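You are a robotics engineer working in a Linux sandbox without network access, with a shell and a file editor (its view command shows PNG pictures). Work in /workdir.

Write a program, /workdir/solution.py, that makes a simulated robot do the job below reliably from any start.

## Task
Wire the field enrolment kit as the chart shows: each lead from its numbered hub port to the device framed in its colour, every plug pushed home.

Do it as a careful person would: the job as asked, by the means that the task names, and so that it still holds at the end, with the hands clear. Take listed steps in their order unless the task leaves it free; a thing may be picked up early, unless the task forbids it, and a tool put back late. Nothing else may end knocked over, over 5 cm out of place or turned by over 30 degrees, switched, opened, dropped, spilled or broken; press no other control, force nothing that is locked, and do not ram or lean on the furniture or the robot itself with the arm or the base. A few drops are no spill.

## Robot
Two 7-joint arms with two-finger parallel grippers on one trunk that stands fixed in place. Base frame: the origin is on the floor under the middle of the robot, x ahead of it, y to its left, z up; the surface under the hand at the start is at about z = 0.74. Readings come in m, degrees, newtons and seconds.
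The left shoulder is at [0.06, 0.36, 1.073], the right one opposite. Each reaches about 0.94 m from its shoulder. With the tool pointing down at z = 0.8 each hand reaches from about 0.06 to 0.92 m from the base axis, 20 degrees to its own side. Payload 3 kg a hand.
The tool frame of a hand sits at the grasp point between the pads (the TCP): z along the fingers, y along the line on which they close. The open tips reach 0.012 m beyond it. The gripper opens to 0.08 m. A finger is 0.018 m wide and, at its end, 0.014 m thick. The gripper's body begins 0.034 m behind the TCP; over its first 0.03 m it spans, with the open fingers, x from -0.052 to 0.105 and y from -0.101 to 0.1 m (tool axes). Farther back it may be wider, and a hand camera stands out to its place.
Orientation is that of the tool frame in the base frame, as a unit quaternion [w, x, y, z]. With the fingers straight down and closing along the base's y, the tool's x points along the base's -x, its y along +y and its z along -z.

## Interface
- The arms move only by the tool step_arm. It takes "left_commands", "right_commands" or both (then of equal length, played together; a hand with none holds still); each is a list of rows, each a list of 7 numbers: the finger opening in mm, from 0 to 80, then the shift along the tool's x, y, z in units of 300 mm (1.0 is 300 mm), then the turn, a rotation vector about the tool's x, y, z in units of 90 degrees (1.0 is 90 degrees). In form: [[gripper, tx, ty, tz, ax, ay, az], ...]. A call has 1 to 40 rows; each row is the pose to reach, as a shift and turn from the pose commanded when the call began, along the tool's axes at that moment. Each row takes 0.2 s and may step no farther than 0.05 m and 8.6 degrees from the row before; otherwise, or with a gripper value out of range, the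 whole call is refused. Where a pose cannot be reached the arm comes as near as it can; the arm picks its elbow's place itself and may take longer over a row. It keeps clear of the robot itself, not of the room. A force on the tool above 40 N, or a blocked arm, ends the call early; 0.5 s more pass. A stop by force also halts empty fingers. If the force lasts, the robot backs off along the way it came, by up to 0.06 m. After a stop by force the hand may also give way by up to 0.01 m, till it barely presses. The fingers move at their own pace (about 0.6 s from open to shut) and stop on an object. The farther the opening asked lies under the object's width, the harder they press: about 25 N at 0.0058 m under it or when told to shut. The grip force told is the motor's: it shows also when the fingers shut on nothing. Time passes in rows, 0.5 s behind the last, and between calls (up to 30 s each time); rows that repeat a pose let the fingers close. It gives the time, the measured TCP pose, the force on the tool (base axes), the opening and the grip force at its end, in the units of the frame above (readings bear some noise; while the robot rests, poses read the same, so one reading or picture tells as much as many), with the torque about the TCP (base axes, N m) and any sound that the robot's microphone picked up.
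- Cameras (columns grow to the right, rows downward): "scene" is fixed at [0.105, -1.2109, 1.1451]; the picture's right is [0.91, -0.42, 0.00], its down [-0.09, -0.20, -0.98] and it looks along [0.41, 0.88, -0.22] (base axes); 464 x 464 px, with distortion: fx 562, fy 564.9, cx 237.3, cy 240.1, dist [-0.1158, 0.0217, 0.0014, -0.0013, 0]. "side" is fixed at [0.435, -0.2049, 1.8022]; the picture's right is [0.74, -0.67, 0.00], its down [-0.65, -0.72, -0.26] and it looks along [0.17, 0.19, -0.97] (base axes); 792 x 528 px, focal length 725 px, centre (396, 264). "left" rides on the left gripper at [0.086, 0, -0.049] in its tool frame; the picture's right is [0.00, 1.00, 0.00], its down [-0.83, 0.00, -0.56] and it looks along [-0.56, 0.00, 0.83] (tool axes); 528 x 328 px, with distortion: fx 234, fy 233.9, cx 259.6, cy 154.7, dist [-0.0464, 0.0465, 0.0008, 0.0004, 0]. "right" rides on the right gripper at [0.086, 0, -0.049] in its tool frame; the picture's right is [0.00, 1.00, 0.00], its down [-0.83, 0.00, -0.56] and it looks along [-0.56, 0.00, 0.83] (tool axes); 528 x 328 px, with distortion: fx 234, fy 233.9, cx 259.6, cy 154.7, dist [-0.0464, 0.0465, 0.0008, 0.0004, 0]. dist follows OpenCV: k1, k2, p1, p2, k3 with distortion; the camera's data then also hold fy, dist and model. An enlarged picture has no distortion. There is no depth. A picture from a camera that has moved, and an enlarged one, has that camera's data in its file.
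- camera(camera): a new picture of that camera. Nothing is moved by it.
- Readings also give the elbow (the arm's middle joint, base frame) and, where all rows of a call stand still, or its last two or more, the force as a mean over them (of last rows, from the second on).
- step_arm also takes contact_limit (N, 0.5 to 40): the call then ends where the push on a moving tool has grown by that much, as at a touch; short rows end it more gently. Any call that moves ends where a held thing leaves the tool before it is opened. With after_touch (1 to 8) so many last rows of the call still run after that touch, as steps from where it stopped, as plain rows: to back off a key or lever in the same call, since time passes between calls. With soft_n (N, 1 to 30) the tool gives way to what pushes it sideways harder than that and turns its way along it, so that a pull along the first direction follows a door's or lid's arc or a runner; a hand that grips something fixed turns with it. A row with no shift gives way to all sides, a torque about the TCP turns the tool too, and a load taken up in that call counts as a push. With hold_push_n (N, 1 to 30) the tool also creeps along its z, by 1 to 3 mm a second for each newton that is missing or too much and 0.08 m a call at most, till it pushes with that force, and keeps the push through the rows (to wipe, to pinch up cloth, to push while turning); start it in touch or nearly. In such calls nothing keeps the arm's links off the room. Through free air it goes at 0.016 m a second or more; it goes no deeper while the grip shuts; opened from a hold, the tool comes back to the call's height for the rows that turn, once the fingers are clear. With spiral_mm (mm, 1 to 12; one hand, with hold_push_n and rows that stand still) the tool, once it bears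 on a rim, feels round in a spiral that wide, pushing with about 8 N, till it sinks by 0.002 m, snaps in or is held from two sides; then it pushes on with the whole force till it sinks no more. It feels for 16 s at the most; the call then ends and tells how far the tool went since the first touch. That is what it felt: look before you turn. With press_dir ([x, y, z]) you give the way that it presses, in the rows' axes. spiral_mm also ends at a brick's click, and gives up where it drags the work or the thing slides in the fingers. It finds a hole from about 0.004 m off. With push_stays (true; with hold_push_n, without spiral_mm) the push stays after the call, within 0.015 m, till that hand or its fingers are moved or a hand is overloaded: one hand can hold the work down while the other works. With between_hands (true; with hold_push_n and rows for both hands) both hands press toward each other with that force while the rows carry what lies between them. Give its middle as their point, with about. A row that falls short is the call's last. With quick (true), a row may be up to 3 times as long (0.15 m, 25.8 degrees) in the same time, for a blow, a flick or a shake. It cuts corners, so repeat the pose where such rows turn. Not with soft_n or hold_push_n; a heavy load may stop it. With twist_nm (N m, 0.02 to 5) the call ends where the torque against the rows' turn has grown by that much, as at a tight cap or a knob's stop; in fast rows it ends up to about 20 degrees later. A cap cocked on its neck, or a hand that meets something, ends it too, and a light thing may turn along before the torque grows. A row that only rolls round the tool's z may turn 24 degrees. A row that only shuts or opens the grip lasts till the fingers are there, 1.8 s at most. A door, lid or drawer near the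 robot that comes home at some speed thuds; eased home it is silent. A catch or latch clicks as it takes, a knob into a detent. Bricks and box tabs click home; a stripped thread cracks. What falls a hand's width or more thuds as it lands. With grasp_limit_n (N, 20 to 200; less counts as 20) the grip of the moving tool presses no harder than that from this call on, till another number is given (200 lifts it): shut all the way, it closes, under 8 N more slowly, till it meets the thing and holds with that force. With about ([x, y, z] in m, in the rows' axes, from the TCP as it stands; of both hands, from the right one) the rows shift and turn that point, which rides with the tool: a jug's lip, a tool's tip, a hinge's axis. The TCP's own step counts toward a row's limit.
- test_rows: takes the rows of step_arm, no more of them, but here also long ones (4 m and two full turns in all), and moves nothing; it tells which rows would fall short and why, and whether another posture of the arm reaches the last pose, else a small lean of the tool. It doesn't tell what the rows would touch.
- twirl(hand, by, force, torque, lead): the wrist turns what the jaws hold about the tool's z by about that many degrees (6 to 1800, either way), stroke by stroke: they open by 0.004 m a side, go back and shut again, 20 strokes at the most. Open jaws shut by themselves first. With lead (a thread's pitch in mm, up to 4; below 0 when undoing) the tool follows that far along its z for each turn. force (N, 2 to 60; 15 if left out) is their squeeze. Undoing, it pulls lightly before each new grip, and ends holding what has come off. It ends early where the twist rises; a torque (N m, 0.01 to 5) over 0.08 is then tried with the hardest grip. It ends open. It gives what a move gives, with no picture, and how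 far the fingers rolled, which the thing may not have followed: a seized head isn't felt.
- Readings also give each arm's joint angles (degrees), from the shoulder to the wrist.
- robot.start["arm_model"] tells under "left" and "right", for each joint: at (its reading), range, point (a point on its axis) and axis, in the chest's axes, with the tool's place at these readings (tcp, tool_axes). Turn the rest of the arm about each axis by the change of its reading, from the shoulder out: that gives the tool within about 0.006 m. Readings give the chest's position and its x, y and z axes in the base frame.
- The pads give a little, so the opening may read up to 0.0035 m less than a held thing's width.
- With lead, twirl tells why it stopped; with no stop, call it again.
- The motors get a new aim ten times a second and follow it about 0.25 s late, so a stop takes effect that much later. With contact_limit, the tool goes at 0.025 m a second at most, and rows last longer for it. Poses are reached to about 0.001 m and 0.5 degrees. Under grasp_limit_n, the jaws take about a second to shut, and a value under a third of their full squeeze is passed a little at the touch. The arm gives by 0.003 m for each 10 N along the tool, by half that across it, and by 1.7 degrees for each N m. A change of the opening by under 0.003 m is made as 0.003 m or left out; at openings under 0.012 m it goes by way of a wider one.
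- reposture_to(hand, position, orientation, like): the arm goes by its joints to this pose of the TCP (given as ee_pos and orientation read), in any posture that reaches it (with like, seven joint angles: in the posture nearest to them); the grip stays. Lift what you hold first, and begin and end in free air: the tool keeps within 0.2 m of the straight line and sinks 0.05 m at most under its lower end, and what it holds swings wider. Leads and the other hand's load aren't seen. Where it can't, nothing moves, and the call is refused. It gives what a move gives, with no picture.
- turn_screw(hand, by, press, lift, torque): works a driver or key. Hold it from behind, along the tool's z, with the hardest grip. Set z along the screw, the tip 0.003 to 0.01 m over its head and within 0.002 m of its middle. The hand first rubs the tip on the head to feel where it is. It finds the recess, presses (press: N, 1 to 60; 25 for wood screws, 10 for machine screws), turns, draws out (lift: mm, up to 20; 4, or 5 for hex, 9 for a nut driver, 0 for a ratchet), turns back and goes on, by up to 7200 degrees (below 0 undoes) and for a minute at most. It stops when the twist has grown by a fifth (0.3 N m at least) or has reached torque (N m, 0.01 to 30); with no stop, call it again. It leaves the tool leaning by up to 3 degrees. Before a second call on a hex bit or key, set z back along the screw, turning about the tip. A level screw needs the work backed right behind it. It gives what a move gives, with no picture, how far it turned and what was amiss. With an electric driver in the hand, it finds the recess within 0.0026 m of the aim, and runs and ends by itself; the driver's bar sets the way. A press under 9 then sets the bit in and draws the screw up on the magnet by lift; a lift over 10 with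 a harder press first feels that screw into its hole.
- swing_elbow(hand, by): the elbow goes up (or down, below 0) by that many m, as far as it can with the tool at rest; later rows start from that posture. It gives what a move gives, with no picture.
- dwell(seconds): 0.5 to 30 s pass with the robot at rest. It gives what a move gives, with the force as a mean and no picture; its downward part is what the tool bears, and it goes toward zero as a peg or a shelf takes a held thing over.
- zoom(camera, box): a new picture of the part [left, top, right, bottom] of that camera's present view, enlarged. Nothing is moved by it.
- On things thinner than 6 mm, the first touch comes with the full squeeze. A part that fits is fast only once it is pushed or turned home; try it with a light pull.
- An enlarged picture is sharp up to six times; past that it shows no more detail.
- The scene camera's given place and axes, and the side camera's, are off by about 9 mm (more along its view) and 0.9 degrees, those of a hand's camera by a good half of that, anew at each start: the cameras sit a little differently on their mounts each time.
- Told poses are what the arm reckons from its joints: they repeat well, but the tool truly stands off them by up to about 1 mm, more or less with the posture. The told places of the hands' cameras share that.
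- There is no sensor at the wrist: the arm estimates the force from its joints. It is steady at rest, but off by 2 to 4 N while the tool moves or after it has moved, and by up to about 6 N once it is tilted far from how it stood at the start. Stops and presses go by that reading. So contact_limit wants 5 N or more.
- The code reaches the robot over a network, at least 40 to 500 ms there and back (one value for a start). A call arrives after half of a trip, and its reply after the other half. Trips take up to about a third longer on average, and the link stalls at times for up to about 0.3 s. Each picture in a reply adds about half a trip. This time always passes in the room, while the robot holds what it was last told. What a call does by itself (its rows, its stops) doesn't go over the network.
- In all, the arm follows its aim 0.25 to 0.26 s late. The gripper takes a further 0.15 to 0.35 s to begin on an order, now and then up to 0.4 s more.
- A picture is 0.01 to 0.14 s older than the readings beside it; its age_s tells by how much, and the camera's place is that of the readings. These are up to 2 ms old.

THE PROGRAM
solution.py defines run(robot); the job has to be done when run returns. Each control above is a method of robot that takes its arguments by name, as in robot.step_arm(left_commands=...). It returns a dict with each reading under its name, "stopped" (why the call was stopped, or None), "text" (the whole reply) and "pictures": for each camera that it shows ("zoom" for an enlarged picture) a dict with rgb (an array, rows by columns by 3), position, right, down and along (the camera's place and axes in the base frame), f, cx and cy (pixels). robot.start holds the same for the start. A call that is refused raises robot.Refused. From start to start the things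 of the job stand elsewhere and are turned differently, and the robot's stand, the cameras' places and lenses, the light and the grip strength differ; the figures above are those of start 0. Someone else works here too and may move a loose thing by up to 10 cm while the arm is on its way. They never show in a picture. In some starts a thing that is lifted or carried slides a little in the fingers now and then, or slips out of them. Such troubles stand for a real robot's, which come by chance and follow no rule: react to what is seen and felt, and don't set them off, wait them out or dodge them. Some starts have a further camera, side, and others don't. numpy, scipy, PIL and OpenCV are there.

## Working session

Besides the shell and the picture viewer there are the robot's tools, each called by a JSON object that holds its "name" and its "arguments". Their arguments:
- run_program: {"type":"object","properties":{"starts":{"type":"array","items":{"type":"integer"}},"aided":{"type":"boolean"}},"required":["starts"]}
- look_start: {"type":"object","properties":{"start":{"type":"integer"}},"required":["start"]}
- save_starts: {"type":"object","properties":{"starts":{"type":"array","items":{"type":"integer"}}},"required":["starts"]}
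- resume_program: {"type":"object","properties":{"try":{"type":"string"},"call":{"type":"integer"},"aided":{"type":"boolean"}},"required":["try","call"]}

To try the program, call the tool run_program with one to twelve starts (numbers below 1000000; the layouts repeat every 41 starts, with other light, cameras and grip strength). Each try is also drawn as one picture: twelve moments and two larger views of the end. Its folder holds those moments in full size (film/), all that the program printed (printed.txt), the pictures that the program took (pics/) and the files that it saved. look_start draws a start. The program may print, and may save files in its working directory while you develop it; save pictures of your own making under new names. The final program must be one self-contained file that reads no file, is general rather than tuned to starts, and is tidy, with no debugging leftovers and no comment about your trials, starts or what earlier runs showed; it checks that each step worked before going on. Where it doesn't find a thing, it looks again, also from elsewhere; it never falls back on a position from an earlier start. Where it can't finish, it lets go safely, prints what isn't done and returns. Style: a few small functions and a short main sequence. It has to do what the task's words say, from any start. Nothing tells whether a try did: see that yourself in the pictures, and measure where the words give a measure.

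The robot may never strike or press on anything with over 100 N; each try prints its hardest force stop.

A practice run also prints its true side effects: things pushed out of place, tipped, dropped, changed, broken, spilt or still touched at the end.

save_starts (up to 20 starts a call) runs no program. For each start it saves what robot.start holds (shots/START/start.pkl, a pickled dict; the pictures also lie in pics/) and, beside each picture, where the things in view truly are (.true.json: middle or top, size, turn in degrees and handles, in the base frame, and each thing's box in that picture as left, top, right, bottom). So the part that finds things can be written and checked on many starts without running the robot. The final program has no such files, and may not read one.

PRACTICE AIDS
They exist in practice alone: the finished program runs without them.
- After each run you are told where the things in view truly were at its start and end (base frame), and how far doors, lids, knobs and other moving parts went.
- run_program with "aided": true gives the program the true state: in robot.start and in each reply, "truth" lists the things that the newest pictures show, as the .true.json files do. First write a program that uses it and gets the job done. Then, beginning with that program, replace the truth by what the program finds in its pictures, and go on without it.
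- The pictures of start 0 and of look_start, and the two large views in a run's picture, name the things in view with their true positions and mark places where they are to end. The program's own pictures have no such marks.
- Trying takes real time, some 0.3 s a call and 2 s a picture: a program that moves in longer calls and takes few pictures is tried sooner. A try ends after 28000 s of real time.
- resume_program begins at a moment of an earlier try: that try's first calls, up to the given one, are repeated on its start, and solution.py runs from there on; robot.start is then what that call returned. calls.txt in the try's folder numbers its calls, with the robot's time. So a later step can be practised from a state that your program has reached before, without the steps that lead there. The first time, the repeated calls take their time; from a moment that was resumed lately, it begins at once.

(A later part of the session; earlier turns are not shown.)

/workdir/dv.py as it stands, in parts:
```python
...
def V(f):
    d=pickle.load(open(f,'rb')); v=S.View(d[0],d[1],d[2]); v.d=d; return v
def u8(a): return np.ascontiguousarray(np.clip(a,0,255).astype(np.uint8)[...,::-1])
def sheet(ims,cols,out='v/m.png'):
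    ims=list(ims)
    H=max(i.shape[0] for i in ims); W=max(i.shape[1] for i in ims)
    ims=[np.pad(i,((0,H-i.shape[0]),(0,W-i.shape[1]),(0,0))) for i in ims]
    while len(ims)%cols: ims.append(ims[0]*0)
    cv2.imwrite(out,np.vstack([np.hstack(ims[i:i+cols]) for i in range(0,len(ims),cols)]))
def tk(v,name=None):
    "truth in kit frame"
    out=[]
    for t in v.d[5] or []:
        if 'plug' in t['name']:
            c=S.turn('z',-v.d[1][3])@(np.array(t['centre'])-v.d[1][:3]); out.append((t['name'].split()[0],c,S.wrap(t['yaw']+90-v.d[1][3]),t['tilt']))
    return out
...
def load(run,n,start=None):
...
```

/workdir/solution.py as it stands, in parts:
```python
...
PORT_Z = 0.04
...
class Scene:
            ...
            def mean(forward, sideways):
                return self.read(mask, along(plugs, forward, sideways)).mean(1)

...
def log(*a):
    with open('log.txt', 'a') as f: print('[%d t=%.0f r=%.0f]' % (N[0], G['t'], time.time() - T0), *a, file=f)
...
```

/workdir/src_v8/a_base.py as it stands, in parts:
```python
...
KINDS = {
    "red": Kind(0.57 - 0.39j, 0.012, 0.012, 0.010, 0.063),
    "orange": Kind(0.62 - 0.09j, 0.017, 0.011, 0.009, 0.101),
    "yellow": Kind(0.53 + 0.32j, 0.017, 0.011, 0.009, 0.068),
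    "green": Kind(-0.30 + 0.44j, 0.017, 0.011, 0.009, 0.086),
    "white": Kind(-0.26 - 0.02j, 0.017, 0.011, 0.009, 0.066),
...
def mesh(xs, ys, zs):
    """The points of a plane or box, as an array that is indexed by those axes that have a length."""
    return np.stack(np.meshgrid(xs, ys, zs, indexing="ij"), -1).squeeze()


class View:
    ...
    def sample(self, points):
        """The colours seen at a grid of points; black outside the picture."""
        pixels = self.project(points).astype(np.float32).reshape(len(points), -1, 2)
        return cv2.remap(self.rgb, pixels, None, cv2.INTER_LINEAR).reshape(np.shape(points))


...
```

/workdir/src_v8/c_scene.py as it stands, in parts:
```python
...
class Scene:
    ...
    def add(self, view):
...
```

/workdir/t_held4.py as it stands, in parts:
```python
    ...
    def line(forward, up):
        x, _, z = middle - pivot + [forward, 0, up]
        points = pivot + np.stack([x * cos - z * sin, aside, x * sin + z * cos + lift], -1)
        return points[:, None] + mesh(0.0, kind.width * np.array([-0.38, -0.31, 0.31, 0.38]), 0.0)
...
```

```bash
cd /workdir && cat src/b_kit.py; cat dv.py; cat sm.py lg.sh st.sh; ls; ls tries 2>/dev/null | tail -30
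```

```text
# ---------------------------------------------------------------- finding the kit

def match_hub(view):
    """The best match (score, x, y) of the hub's white strip with its seven ports."""
    strip = np.zeros((21, 150), np.float32)
    strip[4:17, 7:143] = 1
    for port in range(7):
        strip[9:12, 15 + 19 * port:21 + 19 * port] = 0
    ys, zs = np.arange(-0.9, 0.9, 0.002), PORT_Z + 0.002 * np.arange(-10, 11)
    matches = []
    for x in np.arange(0.35, 1.0, 0.003):
        face = np.ascontiguousarray(view.sample(mesh(x, ys, zs)).mean(2).T)
        whole = cv2.matchTemplate(face, strip, cv2.TM_CCOEFF_NORMED)[0]
        ports = cv2.matchTemplate(face[9:12, 9:-9], strip[9:12, 9:-9], cv2.TM_CCOEFF_NORMED)[0]
        scores = np.minimum(whole, ports)
        matches.append((scores.max(), x, ys[scores.argmax() + 75]))
    return max(matches)


def find_hub(robot, hands):
    """Set both hands' frames roughly on the hub, looking from other places if the first pictures miss it."""
    best = max(match_hub(View(robot.start["pictures"][hand.name], hand.frame, hand.mount)) for hand in hands)
    for x, y in ((0.35, 0.1), (0.5, 0.1), (0.35, 0.45), (0.5, 0.45)):
        for hand, other in (hands, hands[::-1]):
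            if best[0] < 0.6:
                other.park()
                hand.move([x, y * hand.side, 0.3, 0, 5, 0], hold=1)
                best = max(best, match_hub(hand.look()))
    for hand in hands:
        hand.set_frame([best[1], best[2], TABLE_Z, 0.0])
    return best[0] > 0.5


def see_ports(view):
    """The pixels of the hub's ports, as (port index, pixel) pairs: dark spots on the white strip."""
    pitch = 0.0004
    ys, zs = np.arange(-0.16, 0.16, pitch), PORT_Z + np.arange(-0.032, 0.032, pitch)
    face = cv2.GaussianBlur(view.sample(mesh(0.0, ys, zs)).mean(2), (0, 0), 0.8)
    strip = np.minimum(ndimage.grey_closing(face, (61, 1)), ndimage.grey_closing(face, (1, 33)))
    dark = (strip - face) / (strip + 5)
    labels, _ = ndimage.label(dark > 0.3)
    found = []
    for index, box in enumerate(ndimage.find_objects(labels), 1):
        spot = labels == index
        width, height = (pitch * (side.stop - side.start) for side in box)
        if (0.005 < width < 0.019 and 0.004 < height < 0.013 and spot[box].mean() > 0.68
                and strip[spot].mean() > 0.5 * np.percentile(face, 90)):
            weight = np.clip((dark - 0.15) / 0.25, 0, 1) * ndimage.binary_dilation(spot, iterations=3)
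            y, z = np.array([ys[0], zs[0]]) + pitch * np.array(ndimage.center_of_mass(weight))
            port = np.abs(PORT_Y - y).argmin()
            if abs(PORT_Y[port] - y) < 0.016 and abs(z - PORT_Z) < 0.02:
                found.append((port, view.project([0.0, y, z])))
    return found


def calibrate(hand):
    """Look at the hub from several sides and fit the kit's frame and the camera's mounting to its ports."""
    pictures, start = [], np.concatenate([hand.frame, hand.mount])
    spread = np.array([0.03, 0.03, 0.0005, 0.03, 0.006, 0.006, 0.006, 0.6, 0.6, 0.6])

    def misfit(state):
        errors = [View(picture, state[:4], state[4:]).project(mesh(0.0, PORT_Y, PORT_Z))[list(ports)] - pixels
                  for picture, ports, pixels in pictures]
        return np.concatenate([error.ravel() / 0.4 for error in errors] + [(state - start) / spread])

    for yaw, pitch, distance in ((0, 15, 0.31), (-35, 15, 0.22), (0, 3, 0.22), (0, 27, 0.21), (35, 15, 0.22),
                                 (20, 27, 0.28), (-20, 27, 0.28)):
        pose = aim([0.0, 0.0, PORT_Z + 0.01], yaw * hand.side, pitch, distance)
        if len(pictures) < 5 and hand.spare_reach(pose) > 0 and hand.move(pose, grip=80, hold=2):
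            view = hand.look([100, 30, 420, 229])
            found = see_ports(view)
            if len(found) >= 4:
                pictures.append((view.picture, *zip(*found)))
                state = optimize.least_squares(misfit, start, loss="soft_l1", x_scale=spread).x
                hand.mount = state[4:]
                hand.set_frame(state[:4])
    return len(pictures) >= 3


def chroma(rgb, table):
    """Colours against the table's: hue and strength as a complex number, and the brightness."""
    ratio = (rgb + 4) / (table + 4)
    light = ratio.mean(-1)
    red, green, blue = np.moveaxis(ratio, -1, 0)
    return ((red - blue) / 2 ** 0.5 + 1j * (2 * green - red - blue) / 6 ** 0.5) / light, light


def table_colour(view):
    colours = view.sample(mesh(np.arange(-0.3, -0.02, 0.005), np.arange(-0.5, 0.5, 0.005), 0.0)).reshape(-1, 3)
    return np.median(colours[colours[:, 0] > 1.25 * colours[:, 2]], 0)


def name_colours(tints):
    """Give each of these tints the name of a different lead; also returns the worst mismatch."""
    known = np.array([kind.tint for kind in KINDS.values()])
    mismatch = np.abs(np.asarray(tints)[:, None] - known)
    rows, columns = optimize.linear_sum_assignment(mismatch ** 2)
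    return [list(KINDS)[column] for column in columns], mismatch[rows, columns].max(initial=0)


def see_chart(view):
    """The colours of the chart's bars from the first line down, or None."""
    ys, zs = np.arange(-0.17, 0.17, 0.001), np.arange(0.30, 0.06, -0.001)
    sheet = view.sample(mesh(0.075, ys, zs) + np.outer(zs, [0.45, 0, 0]))
    paper = np.median(sheet.reshape(-1, 3), 0)
    bars = ndimage.binary_opening(np.abs(chroma(sheet, paper)[0]) > 0.25, np.ones((80, 4)))
    labels, count = ndimage.label(bars.sum(0) > 80)
    if count != len(KINDS) - 1:
        return None
    lines = np.array(ndimage.center_of_mass(bars.sum(0), labels, range(1, count + 1)))[:, 0]
    across = np.flatnonzero(bars.sum(1) > 0.5 * bars.sum(1).max())
    spacing = np.median(np.diff(lines))
    if np.diff(lines).max() > 1.5 * spacing:
        white = lines[np.diff(lines).argmax()] + spacing
    else:
        numbers = sheet[across[-1] + 3:across[-1] + 25].mean((0, 2))
        white = min(lines[0] - spacing, lines[-1] + spacing, key=lambda line: np.interp(line, range(len(zs)), numbers))
    lines = np.clip(np.sort([*lines, white]), 0, len(zs) - 1).astype(int)
    colours = np.median(sheet[across[10:-10]][:, lines], 0)
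    names, mismatch = name_colours(chroma(colours, paper * [1.2, 1.0, 0.82])[0])
    return names if mismatch < 0.45 else None


def read_chart(hand):
    for yaw, pitch, distance in ((0, 35, 0.36), (-15, 30, 0.40), (15, 40, 0.40)):
        hand.move(aim([0.13, 0.0, 0.17], yaw, pitch, distance), hold=1)
        names = see_chart(hand.look())
        if names:
            return names
    return None


def see_frames(view, side):
    """The coloured frames on the devices at one side of the hub, as (score, y, tint)."""
    pitch = 0.0005
    ys, zs = side * np.arange(0.15, 0.50, pitch), PORT_Z + np.arange(-0.024, 0.024, pitch)
    face = cv2.GaussianBlur(view.sample(mesh(0.0, ys, zs)), (0, 0), 1.0)
    shade, contrasts, colours = np.log(face + 20), [], []
    for axis, offset, size in ((0, 35, (4, 44, 1)), (1, 25, (64, 4, 1))):
        line = ndimage.uniform_filter(shade, size)
        ridge = [line - np.roll(line, step, axis) for step in (-6, 6)]
        ridge = np.where(ridge[0] * ridge[1] > 0, (ridge[0] + ridge[1]) / 2, 0)
        contrasts += [np.roll(ridge, step, axis) for step in (-offset, offset)]
        colours += [np.roll(ndimage.uniform_filter(face, size), step, axis) for step in (-offset, offset)]
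    mean = np.mean(contrasts, 0)
    strength = np.linalg.norm(mean, axis=-1)
    score = np.min(np.sum(contrasts * mean, -1), 0) / (strength + 1e-6)
    score[:, :28] = score[:, -28:] = 0
    frames = []
    for i, j in np.argwhere((score == ndimage.maximum_filter(score, (101, 101))) & (score > 0.09)):
        weight = np.maximum(strength[i - 4:i + 5, j - 4:j + 5] - 0.7 * strength[i, j], 0)
        if weight.shape == (9, 9):
            tint = chroma(np.median([colour[i, j] for colour in colours], 0), table_colour(view))[0]
            frames.append((score[i, j], ys[i] + side * pitch * (ndimage.center_of_mass(weight)[0] - 4), tint))
    return frames


def nearest_hand(hands, pose):
    """The hand that reaches this pose best; the others make way."""
    hand = max(hands, key=lambda each: each.spare_reach(pose))
    return take_turn(hands, hand)


def take_turn(hands, hand):
    for other in hands:
        if other is not hand:
            other.park()
    return hand


def find_devices(hands):
    """The y of each colour's device socket, or None."""
    frames = []
    for yaw, pitch, distance in ((0, 18, 0.23), (0, 28, 0.28), (15, 22, 0.26)):
        for side in (1, -1):
            pose = aim([0.0, 0.31 * side, 0.05], yaw * side, pitch, distance)
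            hand = nearest_hand(hands, pose)
            hand.move(pose, hold=2)
            frames += see_frames(hand.look([80, 5, 440, 229]), side)
        found = {}
        for _, y, tint in sorted(frames, key=lambda frame: -frame[0]):
            if len(found) < len(KINDS) and all(abs(y - known) > 0.06 for known in found):
                found[y] = tint
        names, mismatch = name_colours(list(found.values()))
        if len(found) == len(KINDS) and mismatch < 0.5:
            return dict(zip(names, found))
    return None
import pickle, numpy as np, cv2, glob
import solution as S
def V(f):
    d=pickle.load(open(f,'rb')); v=S.View(d[0],d[1],d[2]); v.d=d; return v
def u8(a): return np.ascontiguousarray(np.clip(a,0,255).astype(np.uint8)[...,::-1])
def sheet(ims,cols,out='v/m.png'):
    ims=list(ims)
    H=max(i.shape[0] for i in ims); W=max(i.shape[1] for i in ims)
    ims=[np.pad(i,((0,H-i.shape[0]),(0,W-i.shape[1]),(0,0))) for i in ims]
    while len(ims)%cols: ims.append(ims[0]*0)
    cv2.imwrite(out,np.vstack([np.hstack(ims[i:i+cols]) for i in range(0,len(ims),cols)]))
def tk(v,name=None):
    "truth in kit frame"
    out=[]
    for t in v.d[5] or []:
        if 'plug' in t['name']:
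            c=S.turn('z',-v.d[1][3])@(np.array(t['centre'])-v.d[1][:3]); out.append((t['name'].split()[0],c,S.wrap(t['yaw']+90-v.d[1][3]),t['tilt']))
    return out
class FakeRobot:
    def __init__(s,n=0): s.start=pickle.load(open('shots/%d/start.pkl'%n,'rb'))
def load(run,n,start=None):
    "job and scene at survey n"
    run=sorted(glob.glob('runs/%s*'%run))[0]; start=int(run.split('start')[1])%41 if start is None else start
    num=lambda f:int(f.split('/')[-1][1:].split('_')[0].split('.')[0])
    st=pickle.load(open(run+'/s%03d.pkl'%n,'rb')); r=FakeRobot(start); hands=[]
    for name,frame,mount in st['hands']:
        h=S.Hand(r,name); h.mount=mount; h.set_frame(frame); hands.append(h)
    job=S.Job(hands,st['chart'],{c:y for (c,e),y in st['sockets'].items() if e=='device'}); job.filled=set(st['done']); job.pushed_home=set(st['done'])
    prev=max([num(f) for f in glob.glob(run+'/s[0-9]*.pkl') if num(f)<n],default=-1)
    views=[V(p) for p in sorted(glob.glob(run+'/p*_survey.pkl'),key=num) if prev<num(p)<=n]
    sc=S.Scene()
    for v in views: sc.add(v)
    return job,sc,views
#!/usr/bin/env python3
"""sm.py run [colour filter]: one line per attempt"""
import sys,re,glob
flt=sys.argv[2:] 
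for r in sorted(glob.glob('runs/%s'%sys.argv[1]) or glob.glob('runs/%s*'%sys.argv[1])):
    if not glob.glob(r+'/log.txt'): continue
    out=[];cur=None
    for l in open(r+'/log.txt'):
        m=re.match(r'\[(\d+) t=(\d+) r=(\d+)\] (.*)',l)
        if not m: continue
        n,t,rr,x=m.groups(); x=x.strip()
        o=re.search(r'op (\S+)',x)
        if o: op=o[1]
        if x.startswith('handle'):
            a=re.match(r'handle (\S+ \S+ \S+) (\S+)\) (\w+) (\w) \(.*\) (b\S+ s\S+ c\S+) ?(\w*)',x); cur=['%s %s) %s %s'%(n,a[1],a[3][:3],a[6][:1])]; out.append(cur)
        elif x.startswith('reseat'): cur=[n+' '+x]; out.append(cur)
        elif cur is None: continue
        elif x.startswith('look_closely -> None'): cur.append('GONE')
        elif x.startswith('look_closely') and 'SURVEY' in x: cur.append('NOLOOK')
        elif x.startswith('pick -> MISS'): cur.append('MISS'+op)
        elif x.startswith('pick -> ok'): cur.append('op'+op)
        elif x.startswith('pick '): a=x.split(); cur.append('%s p%.0f %s %s'%(a[1],float(a[6]),a[8],a[9])); op='-'
        elif x.startswith('see_held'): cur.append('h'+x.split('lift ')[1].replace(' tilt ','/'))
        elif x.startswith('plug_in ->'): cur.append('IN' if 'True' in x else 'FAIL')
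        elif x.startswith('free_spot'): cur.append('lay'+re.search(r'\((-\S+ \S+ \S+)',x)[1].replace(' ',',')+('(side)' if 'True' in x else ''))
        elif x.startswith('roll_flat'): cur.append('rolled%.0f'%(1e3*float(x.split('->')[1])))
        elif x.startswith('>') and 'pop' in x: cur.append('POP')
        elif x.startswith('>') and ('force' in x or 'blocked' in x): cur.append('FORCE')
        elif x.startswith('>') and ('left the' in x or 'slip' in x or 'thud' in x): cur.append('SLIP')
        elif x.startswith('>') and 'out of reach' in x and 'reach' not in cur: cur.append('reach')
    print('==',r,len(out),'attempts; real',rr,'s')
    for c in out:
        if not flt or any(f in ' '.join(c) for f in flt): print('  ',' '.join(c))
#!/bin/bash
# lg.sh RUN [from to]: condensed log
cd /workdir; for r in $([ -d runs/$1 ] && echo runs/$1 || ls -d runs/$1*); do [ -d $r ] || continue; echo "== $r"; awk -F'[[ ]' -v a=${2:-0} -v b=${3:-99999} '!/^\[/ || ($2>=a && $2<=b)' $([ -f $r/log.txt ] && echo $r/log.txt || echo $r/printed.txt) | sed -E 's/ t=[0-9]+ r=([0-9]+)\]/ \1]/; s/\.0([ )])/\1/g; s/ +/ /g' | cut -c1-${W:-230}; done
#!/bin/bash
# st.sh RUN CALL [extra files]: build solution.py for a resume from that survey
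cd /workdir; r=$(ls -d runs/$1*|head -1); n=$2; shift; shift
python3 - <<P > src/xstate.py
import pickle,base64
st=pickle.load(open('$r/s%03d.pkl'%$n,'rb')); st['n']=$n; st.pop('plugs',None)
print('STATE = %r'%base64.b64encode(pickle.dumps(st)).decode())
P
./b.sh src/xdev.py src/xstate.py "$@"
b.sh
base0.py
base1.py
cal0.pkl
cal0.py
col0.py
cols.pkl
dv.py
e1.py
ed.py
ends.py
held.pkl
held0.pkl
kit0.pkl
kit0.py
lg.sh
lib0.py
log.txt
miss.pkl
mont.py
pairs.py
pics
pk.py
runs
shots
sm.py
solution.py
src
src_v1
src_v2
src_v3
src_v4
src_v5
src_v6
src_v7
src_v8
st.sh
start0
sv.py
t_aside.py
t_cl.py
t_cmp.py
t_col.py
t_col2.py
t_cov2.py
t_cover.py
t_det.py
t_dev.py
t_drag.py
t_first.py
t_flip.py
t_gl.py
t_held.py
t_held2.py
t_held3.py
t_held4.py
t_held5.py
t_hub.py
t_in.py
t_ins.py
t_look.py
t_map.py
t_mask.py
t_miss.py
t_op.py
t_pk.py
t_plan.py
t_reach.py
t_slide.py
t_spread.py
t_why.py
tab.py
v
```

```bash
cd /workdir && cat ends.py pairs.py t_spread.py t_why.py t_held4.py t_held5.py
```

```text
"last survey of each start of a batch"
import sys
from dv import *
num=lambda f:int(f.split('/')[-1][1:].split('_')[0].split('.')[0])
r=.001/float(sys.argv[1]); xs=np.arange(.04,-.34,-r); ys=np.arange(.62,-.66,-r); P=S.mesh(xs,ys,.0055); ims=[]
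items=[]
for a in sys.argv[2:]:
    run,_,n=a.partition(':'); items+=[(x,n) for x in (glob.glob('runs/'+run) or sorted(glob.glob('runs/%s*'%run)))]
for run,n in items:
    ss=sorted(map(num,glob.glob(run+'/s[0-9]*.pkl')))
    if not ss: continue
    n=max(k for k in ss if k<=int(n)) if n else ss[-1]; prev=max([k for k in ss if k<n],default=-1)
    im=np.zeros(P.shape,np.float32); best=np.full(P.shape[:2],9.)
    for p in [p for p in sorted(glob.glob(run+'/p*_survey.pkl'),key=num) if prev<num(p)<=n][:2]:
        v=V(p); t=v.sample(P); d=np.where(t.sum(2)>0,np.linalg.norm(P-v.origin,axis=-1),9); m=d<best; im[m]=t[m]; best=np.minimum(best,d)
    im=u8(im*min(1.6,150/np.median(im[...,1])))
    for p in pickle.load(open(run+'/s%03d.pkl'%n,'rb'))['plugs']:
        p=S.Plug(*p); q=lambda a:(int((.62-a[1])/r),int((.04-a[0])/r)); a,b=S.along(p,0,0),S.along(p,.03,0)
        cv2.line(im,q(a),q(b),(0,0,0),1); cv2.circle(im,q(a),2,(0,0,0),-1)
    cv2.putText(im,run[5:]+':%d'%n,(3,14),0,.5,(0,255,255),1); ims.append(im)
sheet(ims,2)
"pairs.py scale RUN:call ...: before and after"
import sys,glob,subprocess
num=lambda f:int(f.split('/')[-1][1:].split('.')[0]); out=[]
for a in sys.argv[2:]:
    r,n=a.split(':'); ss=sorted(map(num,glob.glob('runs/%s/s[0-9]*.pkl'%r))); out+=[a,'%s:%d'%(r,min(s for s in ss if s>int(n)))]
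subprocess.run(['python3','ends.py',sys.argv[1]]+out)
"dry run of the spread phase"
from dv import *
import sys,time
for run in sys.argv[1:]:
    n=min(int(x.split('/s')[-1][:-4]) for x in glob.glob('runs/%s/s[0-9]*.pkl'%run))
    job,sc,views=load(run,n); print(run,n,job.hands[0].frame.round(3))
    sc.plugs=[p for c in S.KINDS for p in [e for e in sc.plugs if e.colour==c][:2]]
    for s,p in sorted(S.loose_plugs(job,sc).items(),key=lambda i:i[1].x):
        if s[1]=='hub': continue
        t=time.time(); g=S.plan_grasps(job,sc,p,s); t1=time.time()-t
        if not g: print('  ',s,'no grasp'); continue
        g=g[0]; g.hand.pose=g.pose; rest=sc.without(p); spot=S.free_spot(job,rest,p,s,g,False)
        print('  %s (%.0f %.0f %.0f) %s p%.0f b%.0f s%d c%.2f -> (%.0f %.0f %.0f) easy=%d  %.1f %.1fs'%(s[0][:3],p.x*1e3,p.y*1e3,p.heading,g.hand.name[0],g.pose[4],g.back*1e3,g.spin,g.cost,spot.x*1e3,spot.y*1e3,spot.heading,S.easy_to_take(job,rest,spot,s),t1,time.time()-t))
        h=S.loose_plugs(job,sc)[s[0],'hub']; cord=sc.trace(h,.5); d=np.hypot(spot.x-p.x,spot.y-p.y); q=cord[max(int((d-.024)/.004),0)]
        sc.plugs=[x for x in sc.plugs if x.colour!=s[0]]+[spot._replace(score=1),h._replace(x=q[0],y=q[1])]
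    P=S.loose_plugs(job,sc); t=time.time()
    print('   order',' '.join('%s(%.0f %.0f)'%(c[:3],P[c,e].x*1e3,P[c,e].y*1e3) for c,e in S.work_order(job,sc) if e=='hub'),'%.1fs'%(time.time()-t))
"t_why.py RUN CALL colour end: why holds are rejected"
import sys
from dv import *
job,sc,views=load(sys.argv[1],int(sys.argv[2])); socket=(sys.argv[3],sys.argv[4])
ends=[[p for p in sc.plugs if p.colour==c] for c in S.KINDS]
sc.plugs=[p for c,ps in zip(S.KINDS,ends) for p in ps[:job.loose_ends(c)]]
plug=S.loose_plugs(job,sc)[socket]; print(plug,[(n,(c*1e3).round(),round(h)) for n,c,h,_ in tk(views[-1]) if n==socket[0]])
cords=sc.others(plug.colour); out=[]
for hold in S.HOLDS:
    plan=S.plan_hold(sc,cords,plug,hold); s='p%d b%.0f l%.0f s%d:'%(hold.pitch,hold.back*1e3,hold.left*1e3,hold.spin)
    if not plan: out.append(s+'plug'); continue
    place,opening,height,crowd=plan; r=[]
    for hand in job.hands:
        yaw=S.wrap(place.heading+45*hand.side)-45*hand.side
        pose=np.array([place.x,place.y,height+S.low_edge(hold.pitch),yaw,hold.pitch,0]); r.append('%.0f'%(1e3*hand.spare_reach(pose)))
    c=job.clearance(pose,opening)
    if c>-float(sys.argv[5] if len(sys.argv)>5 else 8)/1e3: out.append(s+' clr%.1f reach%s cr%.2f'%(c*1e3,'/'.join(r),crowd))
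print(' | '.join(out))
"variants of see_held: error of the tip's height and of the tilt"
from dv import *
from solution import *
import sys
rows=pickle.load(open('held0.pkl','rb'))
def terms(view,pivot,middle,kind):
    view.rgb = cv2.GaussianBlur(view.rgb, (0, 0), 1.2)
    trials = mesh(np.arange(-0.007, 0.012, 0.00025), [-0.0012, 0.0, 0.0012], np.arange(-28, 60)).reshape(-1, 3)
    lift, aside, tilt = trials.T
    cos, sin = direction(tilt)
    def line(forward, up):
        x, _, z = middle - pivot + [forward, 0, up]
        points = pivot + np.stack([x * cos - z * sin, aside, x * sin + z * cos + lift], -1)
        return points[:, None] + mesh(0.0, kind.width * np.array([-0.38, -0.31, 0.31, 0.38]), 0.0)
    def hues(points):
        shades = np.log(12 + view.sample(points))
        return shades - shades.mean(-1, keepdims=True)
    long, high, step = HALF_BODY - 0.0008, kind.height / 2 - 0.0003, np.array([0, 0, 0.0005])
    e1=edge_contrast(view, line(long, high), step).mean(1); e2=edge_contrast(view, line(-long, -high), step).mean(1); e3=edge_contrast(view, line(-long, high), step).mean(1)
    inside = hues(np.hstack([line(long, high - 0.001), line(0, high), line(-long, high), line(-long, 0), line(-long, 0.001 - high)]))
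    mottle = np.linalg.norm(inside.std(1), axis=-1)
    inside2 = hues(np.hstack([line(-long, high-.001), line(-long, 0), line(-long, 0.001 - high)]))
    mottle2 = np.linalg.norm(inside2.std(1), axis=-1)
    own, above = inside2.mean(1), hues(line(-long, high + 0.0012)).mean(1)
    spill2=np.clip((own * above).sum(1) / ((own * own).sum(1) + 0.1) - 0.15, 0, 0.4)
    own, above = inside.mean(1), hues(line(long, high + 0.0012)).mean(1)
    edge_on = np.radians(tilt) + np.arctan2(view.origin[2] - pivot[2], pivot[0] - view.origin[0])
    spill = np.clip((own * above).sum(1) / ((own * own).sum(1) + 0.1) - 0.15, 0, 0.4)
    return np.float16([e1,e2,e3,mottle,mottle2,edge_on,spill,spill2]),trials
out=[]
for r in rows:
    v=V('runs/'+r[0]); pose=v.d[4]; socket,gp,back,y=v.d[6][:4]; kind=KINDS[socket[0]]; rise=gp[2]-kind.height/2
    pivot = pose[:3] + 0.008 * tool_axes(*pose[3:])[:, 2]; middle=pose[:3]+[back,0,-rise]
    t,trials=terms(v,pivot,middle,kind); out.append((r,t,middle-pivot))
pickle.dump((out,trials),open('/tmp/held_terms.pkl','wb'))
import pickle,numpy as np,sys
out,trials=pickle.load(open('/tmp/held_terms.pkl','rb')); lift,aside,tilt=trials.T; sin=np.sin(np.radians(tilt))
def old(t,m):
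    e1,e2,e3,mo,mo2,eo,sp,sp2=t
    return e1+e2-2*mo-2*sp*(eo<.1)-.007*abs(tilt)-25*abs(lift)-9*((tilt<-12)|(lift>.007))
def new(k=.007,base=0,w=25):
    def f(t,m):
        e1,e2,e3,mo,mo2,eo,sp,sp2=t
        rest=-(m[0]+.024)*np.minimum(sin,0); hid=eo<.03
        return np.where(hid,e3+e2-2*mo2-2*sp2-base,e1+e2-2*mo-2*sp*(eo<.1))-k*abs(tilt)-w*np.where(hid,abs(lift-rest),np.minimum(abs(lift),abs(lift-rest)+.002))
    return f
def ev(f,show=False):
    bad=[];ch=[];res=[]
    for r,t,m in out:
        t=t.astype(np.float32); b=np.argmax(f(t,m)); L,T=lift[b]*1e3,tilt[b]
        if r[9]==r[9] and abs(r[7])<4 and abs(r[10])<10:
            tip=L+(m[0]*1e3+24)*np.sin(np.radians(T)); true=r[8]+24*np.sin(np.radians(r[9]-90)); res.append(abs(tip-true))
            if abs(tip-true)>2.5: bad.append('%s %s %.1f/%.0f true dz%.1f/%.0f e%.1f'%(r[0][:-12],r[1][0][:3],L,T,r[8],r[9]-90,tip-true))
        elif abs(T-r[6])>2: ch.append('%s %s ok%s %.1f/%.0f -> %.1f/%.0f'%(r[0][:-12],r[1][0][:3],r[3],r[5],r[6],L,T))
    print('n',len(res),'bad',len(bad),'>1.5:',sum(np.array(res)>1.5),'changed',len(ch))
    if show: print('\n'.join(bad)); print('\n'.join(ch))
if __name__=='__main__':
    ev(old,True); ev(new(),True)
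```

```bash
cd /workdir && ls runs | tail -30 && ls runs/028_start27 | tail -20 && cat > t_home.py <<'E'
"profile along the top of seated plugs in survey pictures, against the truth"
from dv import *
import sys
num=lambda f:int(f.split('/')[-1][1:].split('_')[0].split('.')[0])
rows=[]
for run in sorted(glob.glob('runs/02[5-8]_start*')):
    ss=sorted(map(num,glob.glob(run+'/s[0-9]*.pkl')))
    if not ss: continue
    ps=sorted(glob.glob(run+'/p*_survey.pkl'),key=num)
    for p in ps:
        n=min([k for k in ss if k>=num(p)],default=None)
        if n is None: continue
        if ss.index(n)%3 and n!=ss[-1]: continue
        st=pickle.load(open(run+'/s%03d.pkl'%n,'rb')); v=V(p); T=tk(v)
        for s in st['done']:
            y=st['sockets'][s]; k=S.KINDS[s[0]]
            if abs(y-v.origin[1])>.3: continue
            t=[c for nm,c,h,tl in T if nm==s[0] and abs(c[1]-y)<.01 and c[2]>.03]
            rows.append((p,s,y,t[0][0] if t else np.nan,v.origin.copy()))
pickle.dump(rows,open('/tmp/home_rows.pkl','wb')); print(len(rows))
x=np.array([r[3] for r in rows]); print(np.nanpercentile(x,[0,1,5,50,95,99,100]))
for r in rows:
    if r[3]<np.nanmedian(x)-.0015: print(r[0],r[1],round(r[3]*1e3,1))
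E
time python3 t_home.py | tail -40
```

```text
025_start38
025_start6
025_start7
025_start8
025_start9
026_start2
027_start12
027_start14
027_start15
027_start17
027_start18
027_start19
027_start20
027_start21
027_start22
027_start37
027_start7
027_start8
028_start15
028_start17
028_start19
028_start20
028_start23
028_start24
028_start26
028_start27
028_start29
028_start30
028_start31
028_start32
s442.pkl
s467.pkl
s490.pkl
s511.pkl
s536.pkl
s567.pkl
s581.pkl
s601.pkl
s622.pkl
s642.pkl
s662.pkl
s686.pkl
s707.pkl
s725.pkl
s746.pkl
s761.pkl
s776.pkl
s793.pkl
s814.pkl
solution.py
runs/025_start7/p570_survey.pkl ('yellow', 'hub') -19.7
runs/025_start7/p573_survey.pkl ('yellow', 'hub') -19.7
runs/025_start7/p650_survey.pkl ('yellow', 'hub') -19.7
runs/025_start7/p652_survey.pkl ('yellow', 'hub') -20.7
runs/025_start7/p655_survey.pkl ('yellow', 'hub') -19.7
runs/025_start7/p730_survey.pkl ('white', 'device') -18.8
runs/025_start7/p733_survey.pkl ('white', 'device') -17.7
runs/025_start7/p771_survey.pkl ('white', 'device') -18.8
runs/025_start7/p774_survey.pkl ('white', 'device') -17.7
runs/025_start7/p778_survey.pkl ('white', 'device') -18.8
runs/025_start7/p782_survey.pkl ('white', 'device') -18.8
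runs/025_start7/p853_survey.pkl ('white', 'device') -18.8
runs/025_start7/p892_survey.pkl ('white', 'device') -18.8
runs/025_start7/p924_survey.pkl ('white', 'device') -18.8
runs/025_start7/p955_survey.pkl ('white', 'device') -18.8
runs/025_start7/p986_survey.pkl ('white', 'device') -18.8
runs/027_start15/p373_survey.pkl ('orange', 'hub') -19.3
runs/027_start15/p428_survey.pkl ('orange', 'hub') -19.3
runs/027_start17/p345_survey.pkl ('green', 'hub') -17.9
runs/027_start17/p347_survey.pkl ('green', 'hub') -17.6
runs/027_start17/p394_survey.pkl ('green', 'hub') -17.9
runs/027_start17/p396_survey.pkl ('green', 'hub') -17.6
runs/027_start17/p441_survey.pkl ('green', 'hub') -17.6
runs/027_start17/p443_survey.pkl ('green', 'hub') -17.9
runs/027_start17/p482_survey.pkl ('green', 'hub') -17.6
runs/027_start17/p484_survey.pkl ('green', 'hub') -17.9
runs/027_start17/p533_survey.pkl ('green', 'hub') -17.6
runs/027_start17/p535_survey.pkl ('green', 'hub') -17.9
runs/027_start17/p604_survey.pkl ('green', 'hub') -17.6
runs/027_start17/p609_survey.pkl ('green', 'hub') -17.9
runs/027_start17/p657_survey.pkl ('green', 'hub') -17.6
runs/027_start17/p659_survey.pkl ('green', 'hub') -17.9
runs/027_start20/p338_survey.pkl ('green', 'device') -17.1
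runs/027_start20/p397_survey.pkl ('green', 'device') -17.1
runs/027_start20/p432_survey.pkl ('green', 'device') -17.1
runs/028_start20/p561_survey.pkl ('white', 'device') -17.1
runs/028_start20/p619_survey.pkl ('white', 'device') -17.1
runs/028_start20/p642_survey.pkl ('white', 'device') -17.1
runs/028_start27/p759_survey.pkl ('orange', 'device') -20.7
runs/028_start27/p814_survey.pkl ('orange', 'device') -21.7
real	0m4.685s
user	0m1.937s
sys	0m0.862s
```

```bash
cd /workdir && python3 - <<'E'
import pickle,numpy as np,collections
rows=pickle.load(open('/tmp/home_rows.pkl','rb'))
x=np.array([r[3] for r in rows]); print(len(rows),np.nanpercentile(x,[0,1,5,25,50,75,95,99,100])*1e3)
R=collections.defaultdict(lambda:collections.defaultdict(list))
for p,s,y,x,o in rows:
    if x==x: R[p.split('/')[1]][s].append((int(p.split('/')[-1][1:].split('_')[0]),round(x*1e3,1)))
for r,d in R.items():
    med=np.median([v for l in d.values() for n,v in l])
    print(r,'med',med,' '.join('%s/%s:%s'%(s[0][:3],s[1][0],','.join(sorted({'%.1f'%(v-med) for n,v in l}))) for s,l in d.items() if max(abs(v-med) for n,v in l)>1.2))
E
```

```text
4003 [-21.74484284 -17.93011926 -16.56776938 -15.88611503 -15.53902597
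 -15.27430536 -14.47027853 -13.74239384 -13.2462163 ]
025_start11 med -15.4 
025_start12 med -16.0 yel/h:-0.6,-1.0,-1.6,-2.0,0.0,0.4 yel/d:-1.6,0.4
025_start14 med -14.7 red/d:-1.8
025_start19 med -15.6 
025_start2 med -14.3 
025_start25 med -15.3 
025_start37 med -15.5 red/h:0.0,0.5,1.0,1.5 gre/d:0.0,0.5,1.0,1.5
025_start38 med -15.9 
025_start6 med -15.6 gre/d:1.6
025_start7 med -14.7 whi/h:-1.0,-2.0,0.0 yel/h:-1.0,-5.0,-6.0,0.0 whi/d:-1.1,-3.0,-4.1,0.0
025_start8 med -15.5 
025_start9 med -15.6 
027_start12 med -15.6 
027_start14 med -15.3 
027_start15 med -15.3 ora/h:-1.0,-4.0,0.0
027_start17 med -15.9 gre/h:-1.7,-2.0
027_start18 med -15.5 
027_start19 med -15.5 
027_start20 med -16.1 
027_start21 med -15.9 
027_start22 med -15.8 
027_start37 med -15.8 
027_start7 med -14.8 
027_start8 med -15.3 
028_start15 med -15.4 
028_start17 med -15.9 
028_start19 med -15.7 
028_start20 med -16.0 
028_start23 med -15.3 
028_start24 med -15.55 
028_start26 med -15.4 
028_start27 med -15.7 ora/d:-5.0,-6.0,0.0
028_start29 med -15.45 
028_start30 med -14.5 yel/d:-1.4
028_start31 med -15.4 
028_start32 med -16.0 
```

```bash
cd /workdir && for r in 025_start7 027_start15 027_start17 028_start27; do echo == $r; grep -n "pop\|force\|blocked" runs/$r/log.txt | cut -c1-200 | head; done; python3 - <<'E'
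import pickle,numpy as np,collections
rows=pickle.load(open('/tmp/home_rows.pkl','rb'))
for run,s in (('025_start7',('yellow','hub')),('025_start7',('white','device')),('025_start7',('white','hub')),('027_start15',('orange','hub')),('027_start17',('green','hub')),('025_start12',('yellow','hub'))):
    print(run,s,[(int(p.split('/')[-1][1:].split('_')[0]),round(float(x)*1e3,1)) for p,q,y,x,o in rows if p.split('/')[1]==run and q==s])
E
grep -n "plug_in ('green', 'hub')" -A14 runs/027_start17/log.txt | cut -c1-200 | tail -16
```

```text
== 025_start7
399:[671 t=1338 r=2685]       > stopped (left hand): the force on the tool passed its limit at 49 N (the readings are from after the stop); the commanded pose is now the measured one
401:[672 t=1339 r=2693]       > stopped in row 5 (left hand): the force on the tool passed its limit at 58 N (the readings are from after the stop); the commanded pose is now the mea
404:[673 t=1341 r=2698]       > heard: pop
426:[702 t=1405 r=2848]       > heard: pop
== 027_start15
327:[479 t=947 r=1290]       > heard: pop
342:[498 t=992 r=1401]       > stopped in row 14 (right hand): the force on the tool passed its limit at 50 N (the readings are from after the stop); the commanded pose is now the m
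344:[499 t=995 r=1411]       > heard: pop
== 027_start17
319:[466 t=960 r=1960]       > stopped in row 12 (left hand): the force on the tool passed its limit at 43 N (the readings are from after the stop); the commanded pose is now the me
== 028_start27
552:[719 t=1483 r=3431]       > stopped in row 13 (left hand): the force on the tool passed its limit at 50 N (the readings are from after the stop); the commanded pose is now the me
602:[784 t=1650 r=4000]       > stopped in row 13 (left hand): the force on the tool passed its limit at 60 N (the readings are from after the stop); the commanded pose is now the me
025_start7 ('yellow', 'hub') [(367, -15.7), (369, -14.7), (444, -19.7), (446, -20.7), (505, -19.7), (507, -20.7), (568, -20.7), (570, -19.7), (573, -19.7), (650, -19.7), (652, -20.7), (655, -19.7)]
025_start7 ('white', 'device') [(568, -15.8), (573, -14.7), (577, -15.8), (652, -15.8), (655, -14.7), (659, -15.8), (730, -18.8), (733, -17.7), (771, -18.8), (774, -17.7), (778, -18.8), (782, -18.8), (853, -18.8), (892, -18.8), (924, -18.8), (955, -18.8), (986, -18.8)]
025_start7 ('white', 'hub') [(210, -14.7), (212, -15.7), (288, -14.7), (290, -15.7), (367, -15.7), (369, -14.7), (444, -14.7), (446, -15.7), (505, -14.7), (507, -15.7), (568, -15.7), (570, -14.7), (573, -14.7), (579, -14.7), (650, -14.7), (652, -15.7), (655, -14.7), (661, -14.7), (728, -15.7), (730, -16.7), (733, -15.7), (769, -15.7), (771, -16.7), (774, -15.7), (780, -15.7), (851, -15.7), (853, -16.7), (890, -15.7), (892, -16.7), (922, -15.7), (924, -16.7), (953, -15.7), (955, -16.7), (984, -15.7), (986, -16.7)]
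027_start15 ('orange', 'hub') [(135, -16.3), (188, -16.3), (239, -16.3), (294, -16.3), (339, -16.3), (373, -19.3), (428, -19.3), (599, -15.3)]
027_start17 ('green', 'hub') [(345, -17.9), (347, -17.6), (394, -17.9), (396, -17.6), (441, -17.6), (443, -17.9), (482, -17.6), (484, -17.9), (533, -17.6), (535, -17.9), (604, -17.6), (609, -17.9), (657, -17.6), (659, -17.9)]
025_start12 ('yellow', 'hub') [(318, -16.0), (320, -15.6), (377, -16.0), (379, -15.6), (426, -15.6), (428, -16.0), (475, -16.0), (480, -16.6), (527, -17.0), (532, -16.6), (582, -17.0), (584, -16.6), (643, -18.0), (645, -17.6), (686, -17.6), (688, -18.0), (725, -17.6), (727, -18.0), (749, -18.0), (753, -17.6)]
216:[330 t=668 r=1238] plug_in ('green', 'hub')
217-[333 t=676 r=1266] see_held -> lift 1.0 tilt -1
218-[335 t=679 r=1296]      r to (-21.0 0.0 52.1 0.0 14.1 0.0) at (-29.7 -0.1 52.6 -0.1 14.1 0.1) F [-1.  0.  3.] op 16.2 STOP
219-[336 t=680 r=1304]      r to (-24.9) at (-26.5 0.1 52.7 -0.1 14.0 0.2) F [-9. -0.  6.] op 16.2 
220-[337 t=682 r=1309]      r to (-20.5) at (-24.4 -0.0 52.8 -0.1 13.8 0.1) F [-15.  -1.   7.] op 16.2 
221-[338 t=683 r=1315]      r to (-17.2) at (-22.2 0.5 52.9 -0.1 13.6 0.1) F [-18.   0.   8.] op 16.2 
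222-[339 t=684 r=1320]      r to (-13.7) at (-21.7 0.6 53.1 -0.3 13.1 0.0) F [-27.  -3.  10.] op 16.2 
223-[340 t=685 r=1326]       > heard: snap
224-[340 t=685 r=1326]      r to (-12.3) at (-21.4 0.4 53.2 -0.3 13.0 0.0) F [-31.  -4.  11.] op 16.2 
225-[341 t=686 r=1331]      r to (-21.4) at (-21.9 0.2 52.8 -0.1 13.9 0.2) F [-3.  3.  2.] op 16.2 
226-[343 t=688 r=1344] plug_in -> True
227-[347 t=697 r=1353] survey -> 7: ora(-139 81 92 0.72) gre(-230 352 65 0.93) yel(-135 -297 -88 0.93)
228-[347 t=697 r=1353] handle blu(-235 -124 -81 0.89) device r (-236.4 -117.1 18.6 -81.0 23.0 0.0) b7 s0 c0.29 ASIDE
229-[350 t=705 r=1361] look_closely -> blu(-235 -126 -83 0.93)
230-[350 t=705 r=1361] pick r (-236.2 -119.1 18.6 -83.0 23.0 0.0) b7 s0 c0.26
```

```bash
cd /workdir && cat > t_home2.py <<'E'
from dv import *
rows=pickle.load(open('/tmp/home_rows.pkl','rb'))
sel=[r for r in rows if r[3]<-.0175 and abs(r[2]-r[4][1])<.2]
seen=set(); ims=[]
for r in sel:
    key=(r[0].split('/')[1],r[1])
    if key in seen: continue
    seen.add(key)
    first=[q for q in rows if q[0].split('/')[1]==key[0] and q[1]==r[1] and abs(q[2]-q[4][1])<.2][0]
    for q in (first,r):
        v=V(q[0]); k=S.KINDS[q[1][0]]
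        P=S.mesh(np.arange(.025,-.06,-.00025),q[2]+np.arange(.025,-.025,-.00025),S.PORT_Z+k.height/2)
        im=u8(v.sample(P)*1.3); cv2.putText(im,'%s %.1f'%(q[1][0][:3],q[3]*1e3),(2,12),0,.45,(0,255,255),1)
        for x in (0,-.03): cv2.line(im,(0,int((.025-x)/.00025)),(20,int((.025-x)/.00025)),(0,255,255),1)
        ims.append(im)
    print(key,r[4].round(3))
sheet(ims,6)
E
python3 t_home2.py
```

```text
('025_start12', ('yellow', 'device')) [-0.232 -0.249  0.348]
('025_start7', ('yellow', 'hub')) [-0.219  0.009  0.312]
('025_start7', ('white', 'device')) [-0.236 -0.243  0.343]
('027_start15', ('orange', 'hub')) [-0.236  0.248  0.347]
('028_start27', ('orange', 'device')) [-0.234  0.251  0.353]
```

View /workdir/v/m.png

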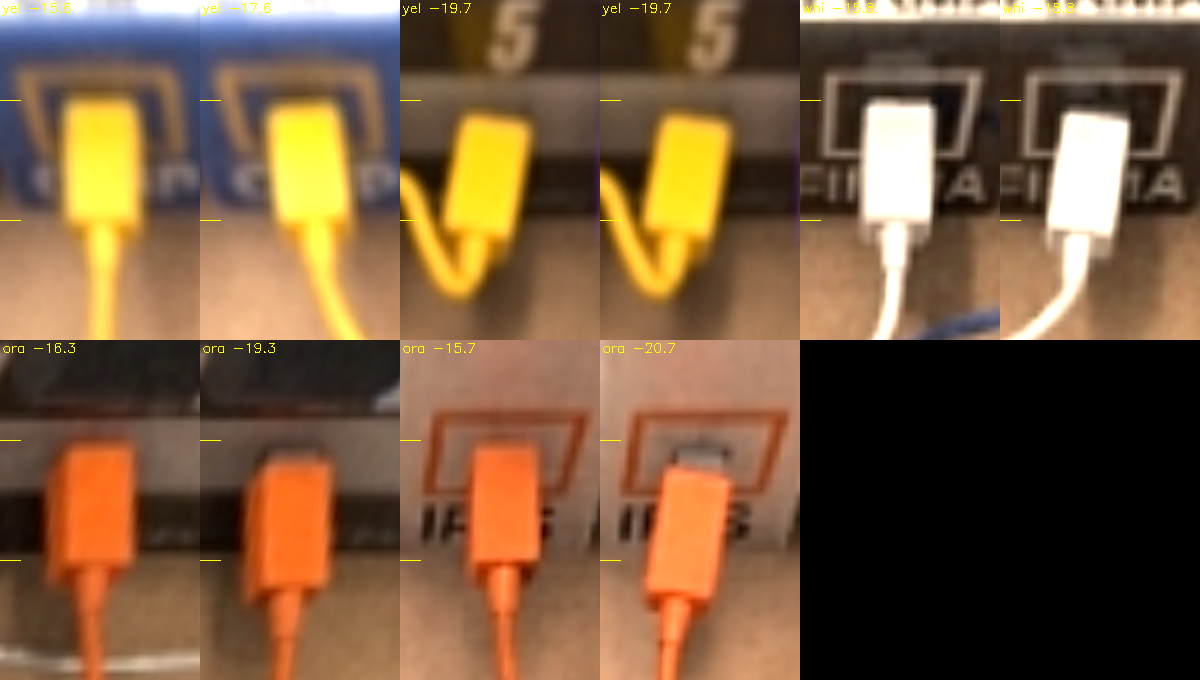

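```bash
cd /workdir && cat > t_home3.py <<'E'
from dv import *
from solution import *
import collections
rows=pickle.load(open('/tmp/home_rows.pkl','rb'))
def gap(view,colour,y):
    kind=KINDS[colour]; xs=np.arange(-0.016,0.003,0.00025)
    top=np.log(12+view.sample(mesh(xs,y+np.linspace(-0.2,0.2,5)*kind.width,PORT_Z+kind.height/2))).mean(1)
    unlike=np.linalg.norm(top-top[:12].mean(0),axis=1)
    return -xs[np.argmax(unlike>0.5*unlike.max())],unlike.max()
out=[];last=None
for p,s,y,x,o in rows:
    if p!=last: v=V(p); last=p
    out.append(gap(v,s[0],y))
g=np.array(out)[:,0]*1e3; c=np.array(out)[:,1]; x=np.array([r[3] for r in rows])*1e3; dy=np.array([abs(r[2]-r[4][1]) for r in rows])
pickle.dump((g,c),open('/tmp/gap.pkl','wb'))
for col in KINDS:
  for end in ('hub','device'):
    for lo,hi in ((0,.17),(.17,.3)):
        m=np.array([r[1]==(col,end) for r in rows])&~(x<-17)&(dy>=lo)&(dy<hi)
        if m.sum(): print(col,end,lo,m.sum(),np.percentile(g[m],[0,2,16,50,84,98,100]).round(1),np.percentile(c[m],[0,50]).round(2))
m=x<-17; print(np.c_[x[m],g[m]].round(1).tolist())
E
python3 t_home3.py
```

```text
red hub 0 310 [-0.3  0.2  0.7  1.2  1.7  5.7  9.7] [0.52 0.77]
red hub 0.17 45 [-1.8 -1.5  0.8  1.5  5.2  8.2 11.7] [0.03 0.69]
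red device 0 108 [-1.5 -1.  -0.8  0.2  1.2  2.2  3.7] [1.87 2.47]
orange hub 0 66 [-0.3 -0.2  0.5  1.2  6.3 10.1 13. ] [0.13 1.04]
orange hub 0.17 261 [-0.8 -0.3  0.5  1.2 10.7 16.  16. ] [0.01 0.97]
orange device 0 191 [0.2 0.5 1.2 1.7 2.  2.5 3.7] [0.63 0.74]
orange device 0.17 17 [-0.5 -0.2  0.6  1.2  1.6  2.3  2.5] [0.67 0.74]
yellow hub 0 22 [-0.   0.1  0.5  1.1  1.7  2.   2.2] [1.   1.14]
yellow hub 0.17 506 [-1.5 -0.3  0.7  1.2  2.2 10.5 11.5] [0.18 1.14]
yellow device 0 177 [-1.  -0.9 -0.3  0.2  0.7  1.2  2.7] [1.22 1.66]
yellow device 0.17 13 [-1.  -0.9 -0.8 -0.3  0.2  2.7  3.5] [1.15 1.64]
green hub 0 14 [ 0.5  0.5  0.5  1.   6.5 14.9 16. ] [0.47 0.58]
green hub 0.17 429 [-0.3  0.2  0.7  1.2  2.  10.5 13. ] [0.34 0.54]
green device 0 139 [-1.  -0.8 -0.   0.5  1.   1.6  3. ] [0.94 1.2 ]
green device 0.17 9 [-0.   0.1  0.5  0.5  0.7  1.4  1.5] [1.08 1.22]
white hub 0 33 [-0.3 -0.1  0.   0.2  1.2  2.7  4. ] [1.21 1.47]
white hub 0.17 598 [-1.3 -0.8 -0.   0.5  1.7 12.5 16. ] [0.01 1.42]
white device 0 152 [-1.3 -1.  -0.5 -0.   0.5  1.   1.2] [1.5  2.39]
white device 0.17 10 [-1.  -1.  -0.9 -0.3  1.3  1.5  1.5] [2.01 2.37]
blue hub 0 323 [-1.  -0.4  0.7  1.5  2.   3.5 16. ] [0.18 0.71]
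blue hub 0.17 40 [-2.  -0.4  0.8  1.5  6.2 13.7 16. ] [0.03 0.58]
blue device 0 103 [0.5 0.7 1.5 1.7 2.5 3.7 4. ] [0.49 0.57]
purple hub 0 62 [-0.   0.2  0.7  1.2  4.2 16.  16. ] [0.15 0.93]
purple hub 0.17 234 [-0.8 -0.8  0.2  1.2  8.2 12.  12.7] [0.02 1.26]
purple device 0 10 [0.2 0.3 0.6 2.7 3.7 4.2 4.2] [1.45 1.64]
purple device 0.17 60 [-0.5 -0.   0.2  1.4  7.2 15.3 16. ] [0.43 1.51]
[[-17.6, 1.0], [-17.0, 1.2], [-17.6, 1.0], [-17.0, 1.5], [-17.0, 1.0], [-18.0, 2.5], [-17.6, 9.5], [-17.6, 1.0], [-17.6, 9.0], [-17.6, 1.5], [-17.0, 1.5], [-17.0, 0.5], [-18.0, 2.7], [-17.6, 9.5], [-17.6, 1.5], [-17.0, 2.0], [-17.0, 1.0], [-18.0, 3.5], [-17.0, 1.7], [-17.0, 1.2], [-18.0, 2.5], [-17.6, 7.7], [-17.6, 2.0], [-19.7, 3.2], [-20.7, 5.2], [-19.7, 3.0], [-20.7, 5.5], [-20.7, 5.2], [-19.7, 5.0], [-19.7, 5.0], [-19.7, 4.2], [-20.7, 6.0], [-19.7, 4.5], [-18.8, 2.7], [-17.7, 1.5], [-18.8, 2.7], [-17.7, 1.2], [-18.8, 1.7], [-18.8, 2.2], [-18.8, 2.5], [-18.8, 2.7], [-18.8, 2.5], [-18.8, 3.0], [-18.8, 2.7], [-19.3, 5.2], [-19.3, 5.5], [-17.9, 2.7], [-17.6, 2.2], [-17.9, 2.7], [-17.6, 2.2], [-17.6, 2.2], [-17.9, 3.7], [-17.6, 2.5], [-17.9, 3.5], [-17.6, 2.5], [-17.9, 2.5], [-17.6, 2.5], [-17.9, 3.7], [-17.6, 3.2], [-17.9, 2.5], [-17.1, 2.5], [-17.1, 1.7], [-17.1, 1.7], [-17.0, 1.7], [-17.0, 2.0], [-17.0, 2.5], [-17.1, 0.7], [-17.1, 0.5], [-17.1, 0.5], [-20.7, 7.0], [-21.7, 7.5]]
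```

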